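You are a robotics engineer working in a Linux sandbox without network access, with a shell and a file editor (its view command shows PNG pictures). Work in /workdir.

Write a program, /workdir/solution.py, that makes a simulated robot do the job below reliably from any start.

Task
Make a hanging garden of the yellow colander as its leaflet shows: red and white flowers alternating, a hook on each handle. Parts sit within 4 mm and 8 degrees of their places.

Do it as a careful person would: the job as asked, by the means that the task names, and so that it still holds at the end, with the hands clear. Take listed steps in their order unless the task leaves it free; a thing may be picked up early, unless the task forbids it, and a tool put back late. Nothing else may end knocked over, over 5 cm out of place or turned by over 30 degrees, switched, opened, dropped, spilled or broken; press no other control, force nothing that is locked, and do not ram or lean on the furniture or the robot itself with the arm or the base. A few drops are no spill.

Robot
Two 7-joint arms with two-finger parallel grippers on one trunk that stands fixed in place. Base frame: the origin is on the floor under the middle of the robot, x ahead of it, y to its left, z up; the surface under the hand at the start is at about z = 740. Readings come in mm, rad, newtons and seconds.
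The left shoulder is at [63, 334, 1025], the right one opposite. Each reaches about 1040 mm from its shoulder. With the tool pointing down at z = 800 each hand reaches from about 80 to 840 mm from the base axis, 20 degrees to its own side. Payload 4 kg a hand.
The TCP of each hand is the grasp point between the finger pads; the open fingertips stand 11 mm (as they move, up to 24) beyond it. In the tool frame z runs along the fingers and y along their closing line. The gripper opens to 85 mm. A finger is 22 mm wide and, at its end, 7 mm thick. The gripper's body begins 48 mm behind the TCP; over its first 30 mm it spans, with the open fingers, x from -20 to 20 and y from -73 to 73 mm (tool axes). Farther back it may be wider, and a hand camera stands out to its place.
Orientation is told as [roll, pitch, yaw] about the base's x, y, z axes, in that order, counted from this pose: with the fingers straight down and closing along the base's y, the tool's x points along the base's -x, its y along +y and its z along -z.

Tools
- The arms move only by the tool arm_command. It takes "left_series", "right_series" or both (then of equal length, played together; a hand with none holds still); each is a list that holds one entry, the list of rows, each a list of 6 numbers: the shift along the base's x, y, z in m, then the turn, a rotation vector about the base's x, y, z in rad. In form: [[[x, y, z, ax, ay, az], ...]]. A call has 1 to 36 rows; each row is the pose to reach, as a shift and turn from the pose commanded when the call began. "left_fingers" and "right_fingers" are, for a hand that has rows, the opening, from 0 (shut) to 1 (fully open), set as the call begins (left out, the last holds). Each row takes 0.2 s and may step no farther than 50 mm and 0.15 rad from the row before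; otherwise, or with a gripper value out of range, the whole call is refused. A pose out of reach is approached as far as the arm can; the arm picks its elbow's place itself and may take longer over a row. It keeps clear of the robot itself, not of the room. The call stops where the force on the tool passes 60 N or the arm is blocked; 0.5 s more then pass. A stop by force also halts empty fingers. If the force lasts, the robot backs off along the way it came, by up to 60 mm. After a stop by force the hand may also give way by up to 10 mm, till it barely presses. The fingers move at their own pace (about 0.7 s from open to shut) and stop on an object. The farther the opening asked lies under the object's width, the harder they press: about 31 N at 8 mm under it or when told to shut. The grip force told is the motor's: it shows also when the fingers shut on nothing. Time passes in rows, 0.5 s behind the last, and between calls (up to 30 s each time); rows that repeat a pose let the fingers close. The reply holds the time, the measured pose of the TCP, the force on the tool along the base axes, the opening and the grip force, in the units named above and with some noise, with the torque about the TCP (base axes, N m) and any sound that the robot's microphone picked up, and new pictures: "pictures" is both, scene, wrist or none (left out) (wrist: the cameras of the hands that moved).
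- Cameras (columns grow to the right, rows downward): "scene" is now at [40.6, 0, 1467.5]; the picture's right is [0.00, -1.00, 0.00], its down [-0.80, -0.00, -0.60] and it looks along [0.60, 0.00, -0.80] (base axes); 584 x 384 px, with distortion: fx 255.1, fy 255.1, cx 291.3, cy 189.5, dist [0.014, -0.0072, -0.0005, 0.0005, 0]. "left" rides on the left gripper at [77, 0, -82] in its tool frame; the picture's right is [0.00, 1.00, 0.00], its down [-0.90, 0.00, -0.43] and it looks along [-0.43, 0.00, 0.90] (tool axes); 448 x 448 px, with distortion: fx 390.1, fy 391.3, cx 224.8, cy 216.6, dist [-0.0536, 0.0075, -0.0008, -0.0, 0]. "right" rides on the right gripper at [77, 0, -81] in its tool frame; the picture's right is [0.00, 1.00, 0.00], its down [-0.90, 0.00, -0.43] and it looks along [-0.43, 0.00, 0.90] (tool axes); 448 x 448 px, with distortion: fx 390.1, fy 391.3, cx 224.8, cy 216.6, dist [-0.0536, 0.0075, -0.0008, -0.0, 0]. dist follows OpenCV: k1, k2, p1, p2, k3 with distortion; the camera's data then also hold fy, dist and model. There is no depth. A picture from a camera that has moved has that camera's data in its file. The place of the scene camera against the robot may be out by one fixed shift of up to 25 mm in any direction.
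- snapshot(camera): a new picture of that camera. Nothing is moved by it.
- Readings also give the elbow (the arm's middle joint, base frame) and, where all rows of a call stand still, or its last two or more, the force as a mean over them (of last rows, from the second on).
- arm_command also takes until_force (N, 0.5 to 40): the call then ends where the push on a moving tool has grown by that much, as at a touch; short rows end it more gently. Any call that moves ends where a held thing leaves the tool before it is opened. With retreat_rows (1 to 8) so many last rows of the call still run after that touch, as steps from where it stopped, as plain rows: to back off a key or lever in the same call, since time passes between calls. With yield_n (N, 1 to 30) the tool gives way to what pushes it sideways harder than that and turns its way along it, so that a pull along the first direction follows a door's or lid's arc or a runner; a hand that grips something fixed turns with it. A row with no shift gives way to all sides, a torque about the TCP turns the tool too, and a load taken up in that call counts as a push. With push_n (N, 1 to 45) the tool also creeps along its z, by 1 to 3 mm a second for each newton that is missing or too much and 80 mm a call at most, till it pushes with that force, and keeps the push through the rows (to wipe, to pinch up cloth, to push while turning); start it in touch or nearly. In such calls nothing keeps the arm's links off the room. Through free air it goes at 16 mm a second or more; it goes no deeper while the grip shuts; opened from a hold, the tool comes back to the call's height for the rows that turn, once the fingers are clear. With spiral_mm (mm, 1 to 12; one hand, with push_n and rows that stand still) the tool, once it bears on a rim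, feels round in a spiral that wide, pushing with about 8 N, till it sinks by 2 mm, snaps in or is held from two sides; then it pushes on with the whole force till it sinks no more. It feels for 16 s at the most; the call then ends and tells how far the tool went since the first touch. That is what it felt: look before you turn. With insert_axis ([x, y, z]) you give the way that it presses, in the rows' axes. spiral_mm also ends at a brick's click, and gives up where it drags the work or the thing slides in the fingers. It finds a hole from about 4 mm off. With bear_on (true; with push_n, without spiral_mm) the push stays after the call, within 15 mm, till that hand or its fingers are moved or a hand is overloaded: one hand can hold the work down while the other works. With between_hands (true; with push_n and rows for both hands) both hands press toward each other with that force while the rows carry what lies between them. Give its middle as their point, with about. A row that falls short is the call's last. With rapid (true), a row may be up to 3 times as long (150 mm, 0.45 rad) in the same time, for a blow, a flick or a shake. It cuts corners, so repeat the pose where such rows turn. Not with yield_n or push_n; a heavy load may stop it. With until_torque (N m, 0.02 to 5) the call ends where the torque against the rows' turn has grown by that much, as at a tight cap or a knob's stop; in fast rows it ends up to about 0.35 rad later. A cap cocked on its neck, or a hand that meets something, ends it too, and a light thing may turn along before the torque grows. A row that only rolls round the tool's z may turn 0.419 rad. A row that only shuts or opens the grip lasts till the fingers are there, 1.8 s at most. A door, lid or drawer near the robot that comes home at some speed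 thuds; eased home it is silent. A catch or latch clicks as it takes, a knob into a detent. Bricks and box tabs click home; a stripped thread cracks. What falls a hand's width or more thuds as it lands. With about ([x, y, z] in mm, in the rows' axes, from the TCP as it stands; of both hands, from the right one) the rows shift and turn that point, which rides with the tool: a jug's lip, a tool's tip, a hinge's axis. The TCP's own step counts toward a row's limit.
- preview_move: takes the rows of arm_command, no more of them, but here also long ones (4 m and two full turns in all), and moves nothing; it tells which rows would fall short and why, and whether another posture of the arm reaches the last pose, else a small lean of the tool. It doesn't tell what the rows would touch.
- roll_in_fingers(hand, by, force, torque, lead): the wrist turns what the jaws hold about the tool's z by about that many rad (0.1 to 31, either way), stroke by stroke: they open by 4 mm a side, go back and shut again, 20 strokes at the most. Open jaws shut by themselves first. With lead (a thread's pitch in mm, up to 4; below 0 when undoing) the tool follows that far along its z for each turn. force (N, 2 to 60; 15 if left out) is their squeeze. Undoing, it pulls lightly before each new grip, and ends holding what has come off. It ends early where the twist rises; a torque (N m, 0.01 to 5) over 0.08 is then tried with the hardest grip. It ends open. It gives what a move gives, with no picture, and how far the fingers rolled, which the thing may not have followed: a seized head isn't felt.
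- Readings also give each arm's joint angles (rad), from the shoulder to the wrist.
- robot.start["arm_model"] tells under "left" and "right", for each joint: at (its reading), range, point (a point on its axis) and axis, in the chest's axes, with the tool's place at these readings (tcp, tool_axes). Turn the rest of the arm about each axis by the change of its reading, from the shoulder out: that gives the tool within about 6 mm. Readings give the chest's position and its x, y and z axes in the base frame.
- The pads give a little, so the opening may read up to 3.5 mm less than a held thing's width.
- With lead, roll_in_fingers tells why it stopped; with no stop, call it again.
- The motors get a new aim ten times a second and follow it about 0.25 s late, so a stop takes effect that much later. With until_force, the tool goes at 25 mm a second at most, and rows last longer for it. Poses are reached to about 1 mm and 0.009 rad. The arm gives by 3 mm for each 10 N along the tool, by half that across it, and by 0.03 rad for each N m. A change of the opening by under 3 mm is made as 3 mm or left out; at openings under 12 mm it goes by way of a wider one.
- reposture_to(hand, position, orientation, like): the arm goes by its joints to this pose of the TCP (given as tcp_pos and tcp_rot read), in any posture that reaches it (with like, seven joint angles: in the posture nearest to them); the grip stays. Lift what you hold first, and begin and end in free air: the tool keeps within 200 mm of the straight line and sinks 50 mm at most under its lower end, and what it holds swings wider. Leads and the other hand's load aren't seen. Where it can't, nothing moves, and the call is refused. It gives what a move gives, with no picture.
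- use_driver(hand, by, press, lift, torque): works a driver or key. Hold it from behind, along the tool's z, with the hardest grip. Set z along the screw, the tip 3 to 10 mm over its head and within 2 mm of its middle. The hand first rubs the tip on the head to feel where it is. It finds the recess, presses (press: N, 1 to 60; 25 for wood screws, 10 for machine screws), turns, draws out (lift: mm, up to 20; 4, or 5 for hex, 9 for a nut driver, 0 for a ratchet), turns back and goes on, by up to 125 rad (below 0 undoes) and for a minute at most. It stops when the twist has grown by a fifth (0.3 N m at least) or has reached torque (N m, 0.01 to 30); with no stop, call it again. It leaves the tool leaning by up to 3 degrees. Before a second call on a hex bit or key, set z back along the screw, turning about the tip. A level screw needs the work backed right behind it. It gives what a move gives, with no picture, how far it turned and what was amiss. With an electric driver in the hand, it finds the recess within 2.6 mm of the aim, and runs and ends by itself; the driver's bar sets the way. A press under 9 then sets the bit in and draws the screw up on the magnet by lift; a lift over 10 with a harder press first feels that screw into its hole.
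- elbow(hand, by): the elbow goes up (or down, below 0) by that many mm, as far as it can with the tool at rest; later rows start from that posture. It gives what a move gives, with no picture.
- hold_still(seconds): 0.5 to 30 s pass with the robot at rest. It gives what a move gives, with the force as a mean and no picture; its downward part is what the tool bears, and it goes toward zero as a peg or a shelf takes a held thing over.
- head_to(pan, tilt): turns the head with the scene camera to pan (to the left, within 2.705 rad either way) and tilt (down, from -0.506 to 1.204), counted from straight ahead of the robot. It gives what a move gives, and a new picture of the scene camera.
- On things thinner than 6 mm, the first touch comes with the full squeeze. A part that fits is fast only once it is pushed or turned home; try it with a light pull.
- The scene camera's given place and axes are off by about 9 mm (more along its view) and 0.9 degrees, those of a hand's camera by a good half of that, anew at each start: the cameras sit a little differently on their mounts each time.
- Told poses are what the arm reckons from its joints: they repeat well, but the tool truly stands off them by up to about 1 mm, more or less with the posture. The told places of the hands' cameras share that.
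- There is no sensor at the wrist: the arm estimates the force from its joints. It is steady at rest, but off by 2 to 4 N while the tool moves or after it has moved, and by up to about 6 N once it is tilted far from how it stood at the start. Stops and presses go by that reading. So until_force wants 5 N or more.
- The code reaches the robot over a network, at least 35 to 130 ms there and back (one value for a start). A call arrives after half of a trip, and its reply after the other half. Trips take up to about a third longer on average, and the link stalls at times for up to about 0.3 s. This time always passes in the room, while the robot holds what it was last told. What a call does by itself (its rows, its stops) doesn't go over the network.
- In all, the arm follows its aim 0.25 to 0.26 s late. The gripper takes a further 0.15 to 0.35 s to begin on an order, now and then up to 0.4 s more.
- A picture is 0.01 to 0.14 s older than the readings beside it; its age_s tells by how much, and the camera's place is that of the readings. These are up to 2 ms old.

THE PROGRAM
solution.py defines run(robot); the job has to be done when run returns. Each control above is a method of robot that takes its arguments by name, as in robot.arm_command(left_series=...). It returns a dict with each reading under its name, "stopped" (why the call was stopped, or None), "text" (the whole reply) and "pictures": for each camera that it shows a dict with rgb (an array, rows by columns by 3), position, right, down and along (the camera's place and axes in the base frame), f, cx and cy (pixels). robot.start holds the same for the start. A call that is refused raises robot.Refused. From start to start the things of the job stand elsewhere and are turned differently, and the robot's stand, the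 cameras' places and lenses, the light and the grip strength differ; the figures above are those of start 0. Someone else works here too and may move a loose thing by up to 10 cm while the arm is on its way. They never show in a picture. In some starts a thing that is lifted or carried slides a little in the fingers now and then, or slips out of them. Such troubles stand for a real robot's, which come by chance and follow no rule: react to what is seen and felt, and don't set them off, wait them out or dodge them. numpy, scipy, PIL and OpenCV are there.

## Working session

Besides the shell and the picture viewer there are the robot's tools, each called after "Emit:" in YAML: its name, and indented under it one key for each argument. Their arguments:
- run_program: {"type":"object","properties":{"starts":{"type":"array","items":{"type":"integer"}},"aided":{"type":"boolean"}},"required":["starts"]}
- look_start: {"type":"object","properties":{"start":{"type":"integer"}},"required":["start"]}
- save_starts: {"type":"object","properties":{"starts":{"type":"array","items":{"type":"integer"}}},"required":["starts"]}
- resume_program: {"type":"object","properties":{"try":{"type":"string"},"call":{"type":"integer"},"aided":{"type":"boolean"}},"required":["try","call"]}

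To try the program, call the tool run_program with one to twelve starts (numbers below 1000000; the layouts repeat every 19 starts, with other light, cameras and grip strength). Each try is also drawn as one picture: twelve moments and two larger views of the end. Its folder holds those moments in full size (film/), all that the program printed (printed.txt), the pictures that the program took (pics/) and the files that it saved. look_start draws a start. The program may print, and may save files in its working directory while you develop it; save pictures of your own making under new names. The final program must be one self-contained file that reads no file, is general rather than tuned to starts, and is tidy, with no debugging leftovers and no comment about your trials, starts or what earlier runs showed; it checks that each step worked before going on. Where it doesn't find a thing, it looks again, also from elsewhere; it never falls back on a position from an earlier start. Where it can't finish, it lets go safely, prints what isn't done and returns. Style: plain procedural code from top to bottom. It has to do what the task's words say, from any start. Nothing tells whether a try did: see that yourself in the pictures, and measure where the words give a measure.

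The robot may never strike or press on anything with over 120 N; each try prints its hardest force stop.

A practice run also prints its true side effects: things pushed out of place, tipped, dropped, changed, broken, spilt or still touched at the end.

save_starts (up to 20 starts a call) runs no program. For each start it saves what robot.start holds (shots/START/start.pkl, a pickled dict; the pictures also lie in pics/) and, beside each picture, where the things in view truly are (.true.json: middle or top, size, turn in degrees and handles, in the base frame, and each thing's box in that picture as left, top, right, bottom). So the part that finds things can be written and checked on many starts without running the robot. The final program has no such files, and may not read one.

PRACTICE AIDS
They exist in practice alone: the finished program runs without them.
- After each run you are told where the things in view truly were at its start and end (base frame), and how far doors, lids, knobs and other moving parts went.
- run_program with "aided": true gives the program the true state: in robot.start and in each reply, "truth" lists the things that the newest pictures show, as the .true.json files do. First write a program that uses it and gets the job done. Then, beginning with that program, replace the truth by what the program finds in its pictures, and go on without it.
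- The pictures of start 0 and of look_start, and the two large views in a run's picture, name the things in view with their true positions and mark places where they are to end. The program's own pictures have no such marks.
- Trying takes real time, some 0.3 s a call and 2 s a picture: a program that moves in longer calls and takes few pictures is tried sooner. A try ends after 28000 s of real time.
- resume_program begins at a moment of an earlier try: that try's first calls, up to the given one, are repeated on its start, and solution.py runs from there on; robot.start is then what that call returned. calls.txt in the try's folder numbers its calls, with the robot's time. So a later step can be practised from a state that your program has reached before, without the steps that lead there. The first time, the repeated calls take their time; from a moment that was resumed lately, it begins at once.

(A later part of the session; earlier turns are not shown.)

```bash
cd /workdir; ls; wc -l dev/*.py; cat build.sh; cat dev/a_motion.py dev/b_camera.py
```

```text
__pycache__
ba1.pkl
ba1.py
ba2.pkl
ba2.py
build.sh
bx.sh
cache.pkl
dev
ed.py
ends.pkl
exp
fall.py
fallen.pkl
geo.py
hk.py
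ld.py
lf.pkl
lg.py
me.py
me2.py
me3.py
mkres.py
mont.py
mv.py
old
pics
res.pkl
rs.py
runs
shots
shown.pkl
solution.py
start0
sv.py
t1.py
t2.py
t3.py
t4.py
t5.py
t6.py
t7.py
t8.py
t9.py
tf.py
tf2.py
tfh.py
th.py
tk.py
tr.py
ts.py
tse.py
tw.py
v
wall.pkl
world.pkl
  228 dev/a_motion.py
  143 dev/b_camera.py
  131 dev/c_colander.py
  146 dev/d_parts.py
  256 dev/e_plan.py
  292 dev/f_job.py
  374 dev/g_hooks.py
   40 dev/rec.py
   55 dev/z_run.py
 1665 total
#!/bin/bash
cd /workdir/dev
if [ "$1" = final ]; then cat [a-n]_*.py z_run.py | grep -v '#DEV' > ../solution.py; else cat [a-n]_*.py z_run.py rec.py > ../solution.py; fi
cd ..; python -m py_compile solution.py; wc -l solution.py
"""Build the hanging garden in the yellow colander, in the order of its leaflet.

Lengths are in mm and angles in rad, in the robot's base frame. A hand's attitude is a heading (the
side that its camera is on) and a lean (how far the fingers point that way instead of straight
down), so the closing line is always level.
"""
from contextlib import suppress
from types import SimpleNamespace

import cv2
import numpy as np
from scipy import ndimage
from scipy.optimize import least_squares
from scipy.spatial import cKDTree
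from scipy.spatial.transform import Rotation

UP = np.array([0.0, 0.0, 1.0])
SHOULDER = {"left": np.array([60.0, 330.0, 1025.0]), "right": np.array([60.0, -330.0, 1025.0])}
OTHER = {"left": "right", "right": "left"}
UPPER_ARM, FOREARM, WRIST_BACK = 420.8, 314.4, 309.5
MIN_REACH, MAX_REACH = 280.0, 724.0
OFF_THE_WALL = 160.0  # The wrist keeps this far from the wall on the right, which carries a rail of pegs.
CAMERA_AT = np.array([77.0, 0.0, -82.0])
CAMERA_ALONG = np.array([-0.43, 0.0, 0.903])
LOOK_DOWN = 0.44

rig = SimpleNamespace()
job = SimpleNamespace()


# ---------------------------------------------------------------- moving the arms

def wrap(angle, period=2 * np.pi):
    return (angle + period / 2) % period - period / 2


def level(angle):
    return np.array([np.cos(angle), np.sin(angle), 0.0])


def bearing(vector):
    return np.arctan2(vector[1], vector[0])


def turn(angle):
    return np.array([level(angle), level(angle + np.pi / 2), UP]).T


def apart(a, b):
    return np.hypot(a[0] - b[0], a[1] - b[1])


def tool_axes(heading, lean):
    ahead = level(heading)
    return np.array([ahead * np.cos(lean) + UP * np.sin(lean), level(heading - np.pi / 2),
                     ahead * np.sin(lean) - UP * np.cos(lean)]).T


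def attitude_of(axes):
    return np.arctan2(axes[0, 1], -axes[1, 1]), np.arctan2(axes[2, 0], -axes[2, 2])


def outward(hand, point):
    return bearing(np.asarray(point)[:2] - SHOULDER[hand][:2])


def unwound(hand, point, heading):
    """The heading that the wrist reaches without turning the camera past the shoulder."""
    return outward(hand, point) + wrap(heading - outward(hand, point))


def tool_frame(hand):
    axes = Rotation.from_euler("xyz", rig.reading[hand + "_tcp_rot"]).as_matrix() @ np.diag([-1.0, 1.0, -1.0])
    return np.array(rig.reading[hand + "_tcp_pos"], float), axes


def tool_pose(hand):
    pos, axes = tool_frame(hand)
    heading, lean = attitude_of(axes)
    return pos, unwound(hand, pos, heading), lean


def wrist_from_shoulder(hand, pos, heading, lean):
    return pos - WRIST_BACK * tool_axes(heading, lean)[:, 2] - SHOULDER[hand]


def within_reach(hand, pos, heading, lean):
    """The point itself, or the nearest one at that height that the arm reaches clear of the wall."""
    wrist = wrist_from_shoulder(hand, pos, heading, lean)
    inward = (0.0, max(0.0, rig.wall + OFF_THE_WALL - wrist[1] - SHOULDER[hand][1]), 0.0)
    pos, wrist = pos + inward, wrist + inward
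    limits = np.sqrt(np.maximum(np.array([MIN_REACH, MAX_REACH]) ** 2 - wrist[2] ** 2, 1.0))
    return pos + np.append(wrist[:2], 0.0) * (np.clip(1.0, *limits / np.hypot(*wrist[:2])) - 1)


def elbow_up(hand, pos, heading, lean):
    """Joint angles for a pose with the elbow right above the line from shoulder to wrist."""
    wrist = wrist_from_shoulder(hand, pos, heading, lean)
    span = np.linalg.norm(wrist)
    bend = np.arccos(np.clip((span ** 2 - UPPER_ARM ** 2 - FOREARM ** 2) / (2 * UPPER_ARM * FOREARM), -1, 1))
    slant = np.arccos(wrist[2] / span) - np.arctan2(FOREARM * np.sin(bend), UPPER_ARM + FOREARM * np.cos(bend))
    forearm = Rotation.from_euler("ZY", [bearing(wrist), slant + bend]).as_matrix()
    tool = forearm.T @ tool_axes(heading, lean) @ turn(np.pi)
    roll = bearing(tool[:, 2])
    if abs(roll) > np.pi / 2 + 0.8 * np.hypot(*tool[:2, 2]):
        roll = wrap(roll, np.pi)
    tool = turn(-roll) @ tool
    side = np.sign(SHOULDER[hand][1])
    return np.array([-side * bearing(wrist), slant, 0.0, bend, side * roll, np.arctan2(tool[0, 2], tool[2, 2]),
                     side * np.arctan2(tool[1, 0], tool[1, 1])])


def command(hand, rows, opening=None, **options):
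    options[hand + "_series"] = [np.array(rows, float).tolist()]
    if opening is not None:
        options[hand + "_fingers"] = float(np.clip(opening / 85, 0, 1))
    rig.reading = rig.robot.arm_command(**options)
    return rig.reading["stopped"]


def move(hand, pos, heading=None, lean=None, opening=None, step=36.0, settle=1, **options):
    """Go straight to a pose. Returns why the move was stopped, or None."""
    pos0, heading0, lean0 = tool_pose(hand)
    pos = np.asarray(pos, float)
    heading = heading0 if heading is None else unwound(hand, pos, heading)
    lean = lean0 if lean is None else lean
    angle = np.hypot(heading - heading0, lean - lean0)
    count = int(max(1, np.ceil(np.linalg.norm(pos - pos0) / step), np.ceil(angle / 0.11)))
    shares = list(np.arange(1, count + 1) / count) + [1.0] * settle
    for first in range(0, len(shares), 24):
        here, axes = tool_frame(hand)
        rows = []
        for share in shares[first:first + 24]:
            attitude = heading0 + (heading - heading0) * share, lean0 + (lean - lean0) * share
            point = within_reach(hand, pos0 + (pos - pos0) * share, *attitude) if share < 1 else pos
            rows.append([*(point - here) / 1000, *Rotation.from_matrix(tool_axes(*attitude) @ axes.T).as_rotvec()])
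        if command(hand, rows, opening, **options):
            break
    return rig.reading["stopped"]


def move_exactly(hand, pos, heading, lean, **options):
    stopped = move(hand, pos, heading, lean, **options)
    for _ in range(2):
        if not stopped and np.linalg.norm(tool_frame(hand)[0] - pos) > 0.7:
            stopped = move(hand, pos, heading, lean)
    return stopped


def set_fingers(hand, opening):
    """Ask for an opening, and return what it is once the fingers have come to rest."""
    command(hand, np.zeros((5, 6)), opening)
    for _ in range(4):
        before = rig.reading[hand + "_opening"]
        command(hand, np.zeros((1, 6)))
        if abs(rig.reading[hand + "_opening"] - before) < 0.8:
            break
    return rig.reading[hand + "_opening"]


def rise(hand, height, **options):
    pos, heading, lean = tool_pose(hand)
    if pos[2] < height - 2:
        return move(hand, within_reach(hand, np.array([pos[0], pos[1], height]), heading, lean), **options)
    return None


def back_off(hand, distance):
    pos, axes = tool_frame(hand)
    move(hand, within_reach(hand, pos - distance * axes[:, 2], *attitude_of(axes)), step=15)


def swing(hand, pos, heading, lean):
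    """Cross free air by the joints, which keeps the elbow up, in short legs, which keep the way straight."""
    start, goal = np.hstack(tool_pose(hand)), np.hstack([pos, unwound(hand, pos, heading), lean])
    stops = [start, goal]
    if abs(goal - start)[3] > 0.5:
        stops[1:1] = [np.append(stop[:4], np.clip(stop[4], -0.1, 0.4)) for stop in stops if not -0.5 < stop[4] < 0.95]
    for leg in np.vstack([np.linspace(a, b, int(max(np.linalg.norm((b - a)[:3]) / 300, *abs(b - a)[3:] / (2.2, 0.9))) + 2)[1:]
                          for a, b in zip(stops, stops[1:])]):
        pose = within_reach(hand, leg[:3], *leg[3:]), *leg[3:]
        try:
            rig.reading = rig.robot.reposture_to(hand=hand, position=pose[0].tolist(), like=elbow_up(hand, *pose).tolist(),
                                                 orientation=[0.0, float(leg[4]), float(wrap(leg[3] + np.pi))])
        except rig.robot.Refused:
            log('REFUSED', hand, pose, rig.reading[hand + "_joint angles"], elbow_up(hand, *pose), __import__('sys').exc_info()[1])  #DEV
            move(hand, *pose)
        if rig.reading["stopped"]:
            return rig.reading["stopped"]
    return None


def travel(hand, pos, heading, lean, height):
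    """Go up to a safe height and across to above a point."""
    goal = within_reach(hand, np.array([pos[0], pos[1], max(height, pos[2])]), heading, lean)
    return rise(hand, height, settle=0) or swing(hand, goal, heading, lean)


def reaches(hand, pos, heading, lean):
    """Whether the arm takes a pose with ease, with its wrist clear of the wall and of the trunk."""
    wrist, angles = wrist_from_shoulder(hand, pos, heading, lean), None
    x, y, z = wrist + SHOULDER[hand]
    if MIN_REACH <= np.linalg.norm(wrist) <= MAX_REACH and y >= rig.wall + OFF_THE_WALL and np.hypot(x, y) > (280 if z < 1000 else 200):
        angles = elbow_up(hand, pos, heading, lean)
    return angles is not None and (np.abs(angles - rig.ranges[hand].mean(1)) < np.minimum(np.ptp(rig.ranges[hand], axis=1) / 2 - 0.06, 2.8)).all()


def park(hand):
    if hand in rig.out:
        travel(hand, np.array([400.0, np.sign(SHOULDER[hand][1]) * 380.0, 1100.0]), 0.0, 0.0, rig.table + 300)
        rig.out.remove(hand)


def take_turn(hand):
    """Clear the table for one hand."""
    park(OTHER[hand])
    rig.out.add(hand)


def view(hand, target, distance, spin=0.0, lean=LOOK_DOWN):
    """Take a picture of a point from above with an empty hand."""
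    take_turn(hand)
    heading = outward(hand, target) + spin
    pos = target - tool_axes(heading, lean) @ (CAMERA_AT + CAMERA_ALONG * distance)
    pos = within_reach(hand, pos, heading, lean)
    if travel(hand, pos, heading, lean, rig.table + 270) or (pos[2] < rig.table + 270 and move(hand, pos, heading, lean)):
        raise RuntimeError("the %s arm was stopped on its way" % hand)
    return snapshot(hand)


# ---------------------------------------------------------------- cameras

def camera_of(picture, mount):
    """A picture with its camera's place, corrected by the measured error of the mount."""
    axes = Rotation.from_matrix(np.array([picture["right"], picture["down"], picture["along"]]).T).as_matrix()
    lens = np.array([[picture["f"], 0, picture["cx"]], [0, picture["fy"], picture["cy"]], [0, 0, 1.0]])
    return SimpleNamespace(at=picture["position"] + axes @ mount[:3], lens=lens, picture=picture,
                           axes=axes @ Rotation.from_rotvec(mount[3:]).as_matrix(),
                           dist=np.array(picture["dist"], float), rgb=picture["rgb"])


def snapshot(hand):
    return develop(rig.robot.snapshot(camera=hand)["pictures"][hand], hand)


def develop(picture, hand):
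    """A hand camera's picture with its brightness, its tint against the table's grey, and its edges."""
    cam = camera_of(picture, rig.mount[hand])
    cam.hand = hand
    smooth = cv2.GaussianBlur(cam.rgb.astype(np.float32), (0, 0), 1.0) + 8
    cam.bright = smooth.mean(2)
    cam.tint = (np.log(smooth[..., [0, 2]] / smooth[..., [1]]) - rig.grey[hand]).astype(np.float32)
    dx, dy = (cv2.Sobel(np.sqrt(smooth), -1, *order) * 100 for order in ((1, 0), (0, 1)))
    on_edge = cv2.Canny(dx.astype(np.int16), dy.astype(np.int16), 110, 170, L2gradient=True) > 0
    doubled = on_edge * np.minimum(np.hypot(dx, dy).max(2) / 300, 1) * np.exp(1j * np.angle(((dx + 1j * dy) ** 2).sum(2)))
    cam.edges = np.dstack([doubled.real, doubled.imag]).astype(np.float32)
    return cam


def project(cam, points):
    local = (np.asarray(points, float) - cam.at) @ cam.axes
    x, y = np.moveaxis(np.clip(local[..., :2] / np.maximum(local[..., 2:], 1.0), -1.6, 1.6), -1, 0)
    k1, k2, p1, p2, k3 = cam.dist
    r2 = x * x + y * y
    gain = 1 + r2 * (k1 + r2 * (k2 + r2 * k3))
    bent = np.stack([x * gain + 2 * p1 * x * y + p2 * (r2 + 2 * x * x),
                     y * gain + 2 * p2 * x * y + p1 * (r2 + 2 * y * y)], -1)
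    return bent * np.diag(cam.lens)[:2] + cam.lens[:2, 2]


def unproject(cam, pixels, height):
    """Where the rays of pixels reach a height."""
    flat = cv2.undistortPoints(np.asarray(pixels, float).reshape(-1, 1, 2), cam.lens, cam.dist).reshape(-1, 2)
    rays = np.c_[flat, np.ones(len(flat))] @ cam.axes.T
    return cam.at + rays * ((height - cam.at[2]) / np.minimum(rays[:, 2], -0.05))[:, None]


def sample(image, pixels):
    count = pixels.size // 2
    grid = np.resize(pixels.astype(np.float32), (count // 1024 + 1, 1024, 2))
    values = cv2.remap(image.astype(np.float32), grid, None, cv2.INTER_LINEAR, borderMode=cv2.BORDER_CONSTANT)
    return values.reshape(grid.size // 2, -1)[:count].reshape(pixels.shape[:-1] + image.shape[2:])


def blobs(mask, least=1):
    """Masks of the connected parts of a mask, the largest first."""
    count, labels, stats, _ = cv2.connectedComponentsWithStats(mask.astype(np.uint8))
    order = sorted(range(1, count), key=lambda i: -stats[i, 4])
    return [labels == i for i in order if stats[i, 4] >= least]


def middle_of(mask):
    return np.argwhere(mask).mean(0)[::-1]


def ring(radius, height, centre=(0.0, 0.0), count=24):
    angles = np.arange(count) * 2 * np.pi / count
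    return np.c_[centre[0] + radius * np.cos(angles), centre[1] + radius * np.sin(angles), np.full(count, height)]


def lines(corners, count=12):
    return np.array([np.linspace(a, b, count + 2)[1:-1] for a, b in zip(corners, corners[1:])])


def lattice(*ranges):
    return np.stack(np.meshgrid(*ranges, indexing="ij"), -1).reshape(-1, len(ranges))


def posed(curves, places, turns):
    """Copies of some curves at several places, each turned by its rotation vector."""
    turned = curves.reshape(-1, 3) @ Rotation.from_rotvec(turns).as_matrix().transpose(0, 2, 1)
    return (turned + places[:, None]).reshape((-1,) + curves.shape)


def agreement(cam, curves, slack):
    """For each set of curves, the share that runs along edges of the picture, give or take some mm."""
    pixels = project(cam, curves)
    blur = max(0.8, slack * cam.lens[0, 0] / np.linalg.norm(curves.reshape(-1, 3).mean(0) - cam.at))
    field = cv2.GaussianBlur(cam.edges, (0, 0), blur) * blur * 2.3
    field /= np.maximum(1, np.linalg.norm(field, axis=2, keepdims=True))
    dx, dy = np.moveaxis(np.gradient(pixels, axis=-2), -1, 0)
    seen = sample(field, pixels)
    return ((seen[..., 0] * (dy * dy - dx * dx) - seen[..., 1] * 2 * dx * dy) / (dx * dx + dy * dy + 1e-9)).mean((-1, -2))


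def mark_wires(cam, behind=None):
    """Mark what differs from a picture of the background, or else from its own surroundings."""
    behind = cv2.medianBlur(cam.rgb, 23) if behind is None else behind.rgb
    change = np.log((cv2.GaussianBlur(cam.rgb, (0, 0), 0.8) + 30.0) / (cv2.GaussianBlur(behind, (0, 0), 0.8) + 30.0))
    cam.wires = np.clip(np.linalg.norm(change - np.median(change, (0, 1)), axis=2) / 0.19 - 0.3, 0, 1).astype(np.float32)
    return cam


def wire_agreement(cam, curves, slack):
    """For each set of curves, how well they follow a marked wire that is free on both its sides."""
    scale = cam.lens[0, 0] / np.linalg.norm(curves.reshape(-1, 3).mean(0) - cam.at)
    field, pixels = cv2.GaussianBlur(cam.wires, (0, 0), max(slack, 0.7) * scale), project(cam, curves)
    across = np.gradient(pixels, axis=-2)[..., ::-1] * (1, -1)
    across *= (3.4 + slack) * scale / (np.linalg.norm(across, axis=-1, keepdims=True) + 1e-9)
    return (sample(field, pixels) - (sample(field, pixels + across) + sample(field, pixels - across)) / 2).mean((-1, -2))


def fit_edges(cams, curves_at, start, steps, slack, measure=agreement):
    """Search ever finer grids of parameters for the curves that lie best on the pictures' edges."""
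    best, offsets = np.array(start, float), lattice(*[np.arange(-2, 3)] * len(start)) * steps
    while True:
        scores = np.mean([measure(cam, curves_at(best + offsets), max(slack, 0.45)) for cam in cams], 0)
        best = best + offsets[scores.argmax()]
        if slack < 0.15:
            return best, scores.max()
        offsets, slack = offsets * 0.55, slack * 0.55


def fit_pose(cam, curves, place, axes, pivot, freedoms, slack, measure=agreement):
    """Fit a thing's pose by steps along some freedoms, each a shift and a turn about a pivot."""
    def poses_at(steps):
        motion = steps @ np.array(freedoms)
        turns = Rotation.from_rotvec(motion[:, 3:])
        return pivot + turns.apply(place - pivot) + motion[:, :3], (turns * Rotation.from_matrix(axes)).as_rotvec()

    steps, score = fit_edges([cam], lambda p: posed(curves, *poses_at(p)), np.zeros(len(freedoms)), 1, slack, measure)
    places, turns = poses_at(steps[None])
    return places[0], Rotation.from_rotvec(turns[0]).as_matrix(), score


def shift(vector):
    return np.append(vector, np.zeros(3))


def twist(vector):
    return np.append(np.zeros(3), vector)
```

```bash
cd /workdir; cat dev/c_colander.py dev/d_parts.py
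```

```text
# ---------------------------------------------------------------- the colander, and the hand cameras' mounts

RIM = np.vstack([ring(121.2, 130.8, count=96), ring(118.1, 129.3, count=96)]).reshape(8, 24, 3)


def drain_holes():
    """The holes of the colander, with x along its handles and z from the table."""
    half = [(72.2, 6.5, 51.4), (75.3, 17.6, 55.7), (81.8, 6.4, 60.5), (81.7, 23.9, 63.8), (88.3, 12.7, 68.8),
            (89.9, 23.9, 74.0), (95.3, 6.4, 77.8), (97.3, 17.6, 83.5), (101.6, 6.5, 89.3)]
    cluster = np.array([(89.2, 0.0, 68.8)] + [(x, side * y, z) for x, y, z in half for side in (1, -1)])
    bottom = ([np.zeros(3)] + [12.8 * level(k * np.pi / 3) for k in range(6)]
              + [25.3 * level(0.254 + k * np.pi / 6) for k in range(12)])
    return np.vstack([np.array(bottom) + 29.6 * UP] + [cluster @ turn(0.147 + k * np.pi / 3).T for k in range(6)])


def dark_dots(cam):
    bright = cv2.GaussianBlur(cam.rgb[..., :2].astype(np.float32).mean(2), (0, 0), 0.8)
    around = cv2.morphologyEx(bright, cv2.MORPH_CLOSE, cv2.getStructuringElement(cv2.MORPH_ELLIPSE, (19, 19)))
    depth = (around - bright) / np.maximum(around, 50)
    count, labels, stats, _ = cv2.connectedComponentsWithStats(((depth > 0.18) & (around > 70)).astype(np.uint8))
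    dots = [i for i in range(1, count) if 4 <= stats[i, 4] <= 220 and max(stats[i, 2:4]) <= 18
            and stats[i, 4] > 0.45 * stats[i, 2] * stats[i, 3]]
    return np.array(ndimage.center_of_mass(np.clip(depth - 0.12, 0, 0.25), labels, dots)).reshape(-1, 2)[:, ::-1]


def vote_for_colander(cam, dots, holes, heights):
    """The place and yaw at which most drain holes fall on dark dots."""
    best, cell = (0, None), 2.5
    for foot in rig.table + np.array(heights):
        seen = np.array([unproject(cam, dots, foot + z)[:, :2] for z in holes[:, 2]])
        for yaw in np.arange(0, np.pi / 3, 0.03):
            origins = (seen - (holes @ turn(yaw).T)[:, None, :2]).reshape(-1, 2)
            corner = np.median(seen[0], axis=0) - 40 * cell
            cells = np.clip((origins - corner) // cell, -4, 83).astype(int) + 4
            votes = np.bincount(cells @ [88, 1], minlength=88 * 88).reshape(88, 88)[1:-1, 1:-1]
            votes = cv2.GaussianBlur(votes.astype(np.float32), (0, 0), 0.8)
            if votes.max() > best[0]:
                peak = corner + (np.array(np.unravel_index(votes.argmax(), votes.shape)) - 2.5) * cell
                best = (votes.max(), np.array([*peak, foot, 0.0, 0.0, yaw]))
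    return best[1]


def spot_colander():
    """Rough place of the largest yellow thing in the head camera."""
    for pan, tilt in ((0.0, 0.95), (0.4, 0.85), (-0.4, 0.85)):
        cam = camera_of(rig.robot.head_to(pan=pan, tilt=tilt)["pictures"]["scene"], np.zeros(6))
        red, green, blue = np.moveaxis(cam.rgb.astype(float), -1, 0)
        yellow = (green > 1.35 * blue + 12) & (green > 0.78 * red) & (red > 0.85 * green)
        for blob in blobs(yellow, least=800)[:1]:
            return unproject(cam, [middle_of(blob)], rig.table + 105)[0] - 105 * UP
    raise RuntimeError("the colander was not found")


def match_holes(cam, dots, pose):
    """Pair drain holes with dark dots, from a rough pose of the colander on."""
    def pixels_at(p):
        return project(cam, drain_holes() @ Rotation.from_euler("xyz", p[3:]).as_matrix().T + p[:3])

    for limit in (7.0, 4.0, 2.5, 1.5):
        gaps, closest = cKDTree(dots).query(pixels_at(pose))
        good = gaps < limit
        if good.sum() >= 8:
            pose = least_squares(lambda p: (pixels_at(p)[good] - dots[closest[good]]).ravel(), pose,
                                 loss="soft_l1", x_scale="jac").x
    return drain_holes()[good], dots[closest[good]], pose


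def fit_drain_holes(cams, mount, known=None):
    """The colander's place and yaw from its holes, or None. With no pose known, the camera's mount is fitted too."""
    free, pairs, start = known is None, [], None
    for cam in cams:
        dots = dark_dots(cam)
        if len(dots) < (50 if free else 10):
            continue
        pose = vote_for_colander(cam, dots, drain_holes(), np.arange(-24, 25, 8) if free else [0])
        pose[5] = pose[5] if start is None else start[3] + wrap(pose[5] - start[3], np.pi / 3)
        holes, seen, fitted = max((match_holes(cam, dots, rough) for rough in ([pose] if free else [known, pose])),
                                  key=lambda match: len(match[0]))
        if len(holes) >= max(50 if free else 10, 0.4 * len(dots)):
            pairs.append((cam.picture, holes, seen))
            start = (pose if free else fitted)[[0, 1, 2, 5]] if start is None else start
    if len(pairs) < (4 if free else 1):
        return None

    def misses(p):
        return np.concatenate([(project(camera_of(picture, p[4:] if free else mount), points @ turn(p[3]).T + p[:3]) - dots).ravel()
                               for picture, points, dots in pairs] + [[0 if free else 2 * (p[2] - rig.table)]])

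    fit = least_squares(misses, np.append(start, mount) if free else start, x_scale="jac")
    return (fit.x[:3], fit.x[3], fit.x[4:]) if fit.fun.std() < 1.5 else None


def calibrate(hand):
    """Measure a hand camera's mount and grey on the colander. Returns the colander's place, yaw and pictures."""
    for _ in range(4):
        park("left")
        park("right")
        middle = spot_colander() + 30 * UP
        side = np.sign(SHOULDER[hand][1])
        cams = [view(hand, middle, distance, side * spin, lean) for distance, spin, lean in
                ((400, 0, 0.44), (290, -1.4, 0.44), (270, -0.5, 0.05), (290, 0, 0.8), (270, 0.6, 0.1), (290, 1.5, 0.44))]
        fit = fit_drain_holes(cams, np.zeros(6))
        if fit:
            colours = np.vstack([cam.rgb[:290:4, ::4].reshape(-1, 3) for cam in cams]) + 8.0
            tints = np.log(colours[:, [0, 2]] / colours[:, [1]])
            rig.grey[hand] = np.median(tints[(np.abs(tints).max(1) < 0.35) & (colours.max(1) < 230)], 0)
            rig.mount[hand] = fit[2]
            return fit[0], fit[1], [develop(cam.picture, hand) for cam in cams]
    raise RuntimeError("the colander could not be measured")


def handle_edges():
    """Both edges of the bar and the legs of each handle, as seen from above."""
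    curves = []
    for leg in ([(140.4, 24), (139, 29.5), (135.5, 34), (130, 38), (124, 40.3), (119, 41.7)],
                [(132.8, 23), (132, 25.5), (130.2, 28), (126.5, 31.3), (123, 33.3), (120, 34.7)]):
        bend = np.c_[lines(np.array(leg), 5).reshape(-1, 2)[:24], np.full(24, 126.0)]
        curves += [bend, bend * (1, -1, 1), lines(bend[:1] * [(1, 1, 1), (1, -1, 1)], 24)[0]]
    return np.vstack([curves, curves @ turn(np.pi).T])


def measure_colander():
    """Calibrate both hands, and find the table's height and the colander with its handles."""
    first = calibrate("right")[0]
    place, yaw, cams = calibrate("left")
    rig.table = (first[2] + place[2]) / 2
    poses = np.array([(*place[:2], yaw + k * np.pi / 3) for k in range(3)])
    scores = sum(agreement(cam, standing(handle_edges(), poses, rig.table), 1.5) for cam in cams)
    job.at, job.yaw = np.array([*place[:2], rig.table]), poses[scores.argmax(), 2]
    log('colander', job.at, np.degrees(job.yaw), scores)  #DEV

# ---------------------------------------------------------------- the parts, and finding them

def rectangle(half_length, half_width, height, middle=0.0):
    return lines(np.array([(middle + x * half_length, y * half_width, height)
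                           for x, y in ((1, 1), (-1, 1), (-1, -1), (1, -1), (1, 1))]), 24)


def thrice(points):
    return np.array([points @ turn(k * 2 * np.pi / 3).T for k in range(3)])


# Seen from above, a part has an outline of edges and a face of its tint, maybe beside darker spots.
# It is gripped at the height "grip" with the fingertips no lower than "low"; "jaws" are its width,
# the opening to come with and the opening to ask for. Its foot ends "seat" over the table.
HOLES = np.array([77.5 * level(np.pi / 6 + k * np.pi / 3) for k in range(6)])
FLOWER = dict(radius=25, height=96, period=2 * np.pi / 3, least=0.4, outline=thrice(ring(12.1, 87, (11.7, 0), 42)[np.r_[-12:12]]),
              face=thrice(ring(6, 90, (12, 0), 8)).reshape(-1, 3), grip=70, low=55, jaws=(46, 64, 44), seat=94)
NEEDED = {"pad": 1, "disc": 1, "cup": 1, "pot": 6, "red": 3, "white": 3, "stopper": 1, "block": 1}
PARTS = {kind: SimpleNamespace(**{"period": 0.0, "dark": None, "fallen": None, "part": kind, **fields}) for kind, fields in {
    "pad": dict(radius=27, height=20, outline=np.array([ring(27, 20)]), least=0.45, face=ring(17, 20),
                tint=(-0.61, -0.10), spread=(0.3, 0.22), grip=13, low=5, jaws=(54, 72, 41), seat=32),
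    "disc": dict(radius=115, height=22, period=np.pi / 3, least=0.4,
                 outline=np.array([ring(114.7, 6.5), ring(26, 22), ring(20.7, 22)] + [ring(24.5, 6.5, hole) for hole in HOLES]),
                 face=np.vstack([ring(42, 6.5, count=12), ring(108, 6.5, count=12)]), tint=(0.25, -0.24),
                 spread=(0.13, 0.13), grip=18, low=9, jaws=(52, 72, 44), seat=124),
    "cup": dict(radius=25, height=80, outline=np.array([ring(25, 80), ring(15.8, 80)]), least=0.52, face=ring(20.3, 80),
                dark=ring(9, 80, count=8), tint=(0.03, -0.08), spread=(0.1, 0.14), grip=73, low=63, jaws=(50, 68, 41), seat=84),
    "pot": dict(radius=28, height=54, outline=np.array([ring(28.2, 54), ring(23.7, 54)]), least=0.45, face=ring(25, 54),
                tint=(0.5, -0.18), spread=(0.17, 0.14), grip=51, low=41, jaws=(55, 72, 46), seat=90),
    "red": dict(FLOWER, tint=(1.15, 0.26), spread=(0.45, 0.3)),
    "white": dict(FLOWER, tint=(-0.03, 0.04), spread=(0.14, 0.16), dark=thrice(ring(2, 74, (-20, 0), 3)).reshape(-1, 3)),
    "stopper": dict(radius=24, height=33, outline=np.array([ring(23.3, 11), ring(7.8, 33)]), least=0.38, face=ring(15, 11),
                    tint=(-0.47, 0.42), spread=(0.3, 0.22), grip=25, low=14, jaws=(16, 40, 8), seat=155),
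    "block": dict(radius=67, height=57, period=np.pi, least=0.38, face=lattice(np.linspace(-55, 55, 8), [-11, 11], [24]),
                  outline=np.vstack([rectangle(65, 18, 24), rectangle(13, 2.7, 24, 32.5)[::2], rectangle(13, 2.7, 24, -32.5)[::2]]),
                  tint=(0.3, -0.3), spread=(0.19, 0.25)),
}.items()}


def flanks(*corners):
    """Both flanks of a round part between pairs of (radius, height) corners."""
    return np.array([lines(np.array([(0, side * r, z) for r, z in pair]), 24)[0] for pair in corners for side in (1, -1)])


def arch(radius, height):
    return ring(radius, height, count=48)[None, 12:36]


def add_fallen(name, kind, tilt, held, profile, outline, face, dark=None, least=0.45):
    """Enter a way in which a part comes to rest after a fall: tilted toward x, with its height "held" over the origin."""
    axes = Rotation.from_rotvec([0, tilt, 0]).as_matrix()
    body = np.vstack([ring(r, z, count=16) for r, z in np.vstack(lines(np.array(profile, float), 3).tolist() + [profile])])
    foot = -np.array([held * np.sin(tilt), 0, (body @ axes.T)[:, 2].min()])
    body, outline, face, dark = (None if points is None else points @ axes.T + foot for points in (body, outline, face, dark))
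    grip = foot[2] + held * np.cos(tilt)
    PARTS[name] = SimpleNamespace(**dict(
        vars(PARTS[kind]), fallen=SimpleNamespace(tilt=tilt, foot=foot, axes=axes, body=body), period=2 * np.pi,
        height=body[:, 2].max(), outline=outline, face=face, dark=dark, least=least, grip=grip, low=max(grip - 13, 3)))


add_fallen("lying cup", "cup", 1.48, 70, [(19.5, 0), (19.5, 62), (25, 63), (25, 80)],
           np.vstack([flanks([(19.5, 2), (19.5, 60)], [(25, 63), (25, 80)]), arch(19, 0), arch(25, 80)]),
           lattice([-12], [-9, 0, 9], np.linspace(8, 72, 6)), lattice([0], [-30, 30], [10, 30, 50]), 0.47)
add_fallen("lying pot", "pot", 1.32, 44, [(17, 0), (23.5, 40), (28, 40), (28, 54)],
           np.vstack([flanks([(17, 0), (23.5, 38)], [(28, 41), (28, 54)]), arch(17, 0), arch(28, 54)]),
           lattice([-10], [-10, 0, 10], np.linspace(8, 48, 6)), None, 0.42)
add_fallen("upturned pot", "pot", np.pi, 47, [(17, 0), (23.5, 40), (28, 40), (28, 54)],
           np.array([ring(17, 0), ring(28, 40)]), np.vstack([ring(11, 0, count=12), ring(23, 40, count=12)]), None, 0.5)
add_fallen("lying stopper", "stopper", 2.27, 10, [(15, 0), (23.3, 9), (23.3, 11), (8, 12), (8, 33)],
           np.array([ring(23.3, 9), ring(15, 0)]), ring(10, 0), None, 0.38)
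PARTS["lying stopper"].jaws = (47, 64, 38)
BLOOMS = [ring(9.5, 0, (87, side * 11), 36)[:, [2, 1, 0]] - (7, 0, 0) for side in (1, -1)]
for colour in ("red", "white"):
    add_fallen("lying " + colour, colour, 1.38, 62, [(13, 0), (19.5, 46), (23.5, 52), (23.5, 70), (20, 96)],
               np.vstack([flanks([(13, 2), (19.5, 44)]), arch(13, 0), [BLOOMS[0][np.r_[-5:19]], BLOOMS[1][np.r_[-18:6]]]]),
               lattice([-8], [-14, -11, -8, 8, 11, 14], [84, 87, 90]), lattice([-12], [-9, 0, 9], [55, 65]), 0.3)


def coloured(cam, kind):
    return (np.abs(cam.tint - PARTS[kind].tint) < PARTS[kind].spread).all(2)


def leafy(cam):
    return (cam.tint[..., 0] < -0.2) & (cam.tint[..., 1] < -0.3)


def standing(curves, poses, foot):
    """Curves at poses given as x, y and, where it matters, yaw."""
    return posed(curves, np.c_[poses[:, :2], np.full(len(poses), foot)], poses[:, 2:].sum(1)[:, None] * UP)


def find_things(kind, cam, foot):
    """Things of a kind that rest at a height, picked by the tint of their face and fitted by their edges."""
    shape, mask = PARTS[kind], coloured(cam, kind)
    if kind.endswith("white"):
        reach = np.ones((int(26000 / (cam.at[2] - foot - 60)) | 1, 1))
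        mask &= cv2.dilate(cv2.dilate(cv2.erode(leafy(cam).astype(np.uint8), None), reach), reach.T) > 0
    cell = 6.0 if shape.radius > 50 else 3.0
    spots = unproject(cam, np.vstack([np.argwhere(mask)[::5, ::-1], [[224, 224]]]), foot + shape.face[0, 2])[:, :2]
    spots = np.unique(np.round(spots[np.linalg.norm(spots - cam.at[:2], axis=1) < 900] / cell), axis=0) * cell
    poses = np.vstack([np.c_[spots - (turn(yaw) @ shape.face[0])[:2], np.full(len(spots), yaw)]
                       for yaw in np.arange(0, shape.period + 0.01, 0.8 / cell)])[:, :3 if shape.period else 2]

    def mean_at(image, points):
        return sample(image, project(cam, standing(points, poses, foot))).mean(1) if len(poses) else np.zeros(0)

    poses = poses[mean_at(mask, shape.face[1::5]) > 0.5]
    poses = poses[mean_at(mask, shape.face) > 0.7]
    if shape.dark is not None:
        poses = poses[mean_at(cam.bright, shape.face) > 1.3 * mean_at(cam.bright, shape.dark)]
    if kind in ("lying red", "lying white"):
        poses = poses[mean_at(leafy(cam), shape.dark) > 0.3]
    found = []
    scores = agreement(cam, standing(shape.outline, poses, foot), cell / 2) if len(poses) else []
    while len(poses) and scores.max() > 0.45 * shape.least:
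        near = np.linalg.norm(poses[:, :2] - poses[scores.argmax(), :2], axis=1) < 1.5 * shape.radius
        starts = poses[near][np.argsort(-scores[near])[:12 if shape.fallen else 1:2]]
        pose, score = max((fit_edges([cam], lambda p: standing(shape.outline, p, foot), start,
                                     [cell / 2, cell / 2, 0.3 / cell][:len(start)], cell / 3) for start in starts),
                          key=lambda fit: fit[1])
        if score > shape.least:
            found.append(SimpleNamespace(kind=kind, at=np.array([*pose[:2], foot]), yaw=pose[2:].sum(), score=score))
        poses, scores = poses[~near], scores[~near]
    return found


def leaflet_points(across, heights):
    """Points on the leaflet's sloping board, from the middle of its foot."""
    return np.stack(np.broadcast_arrays(0.56 * np.asarray(heights), across, heights), -1)


def find_leaflet(cam):
    """Points all over the leaflet's stand, or None if it is not in the picture."""
    corners = leaflet_points([-211, -211, 0, 211, 211, 0, -211], [0, 266, 266, 266, 0, 0, 0])
    curves = np.vstack([lines(corners), lines(leaflet_points(0, [10, 240]))]
                       + [lines(leaflet_points([-202, 0, 202], height)) for height in (85, 163, 240)])
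    poses = lattice(np.arange(640, 900, 8), np.arange(-400, 500, 12), np.arange(-0.3, 0.31, 0.05))
    scores = agreement(cam, standing(curves[:, ::2], poses, rig.table), 4)
    pose, score = max((fit_edges([cam], lambda p: standing(curves, p, rig.table), start, [3, 5, 0.02], 2.5)
                       for start in poses[np.argsort(-scores)[:60:4]]), key=lambda fit: fit[1])
    if score < 0.3:
        return None
    board = leaflet_points(*lattice(np.linspace(-212, 212, 31), np.linspace(0, 266, 23)).T)
    sides = lattice(np.linspace(0, 196, 15), [-212, 212], np.linspace(0, 266, 20))
    return standing(np.vstack([board, sides[sides[:, 0] >= 0.56 * sides[:, 2]]]), pose[None], rig.table)[0]
```

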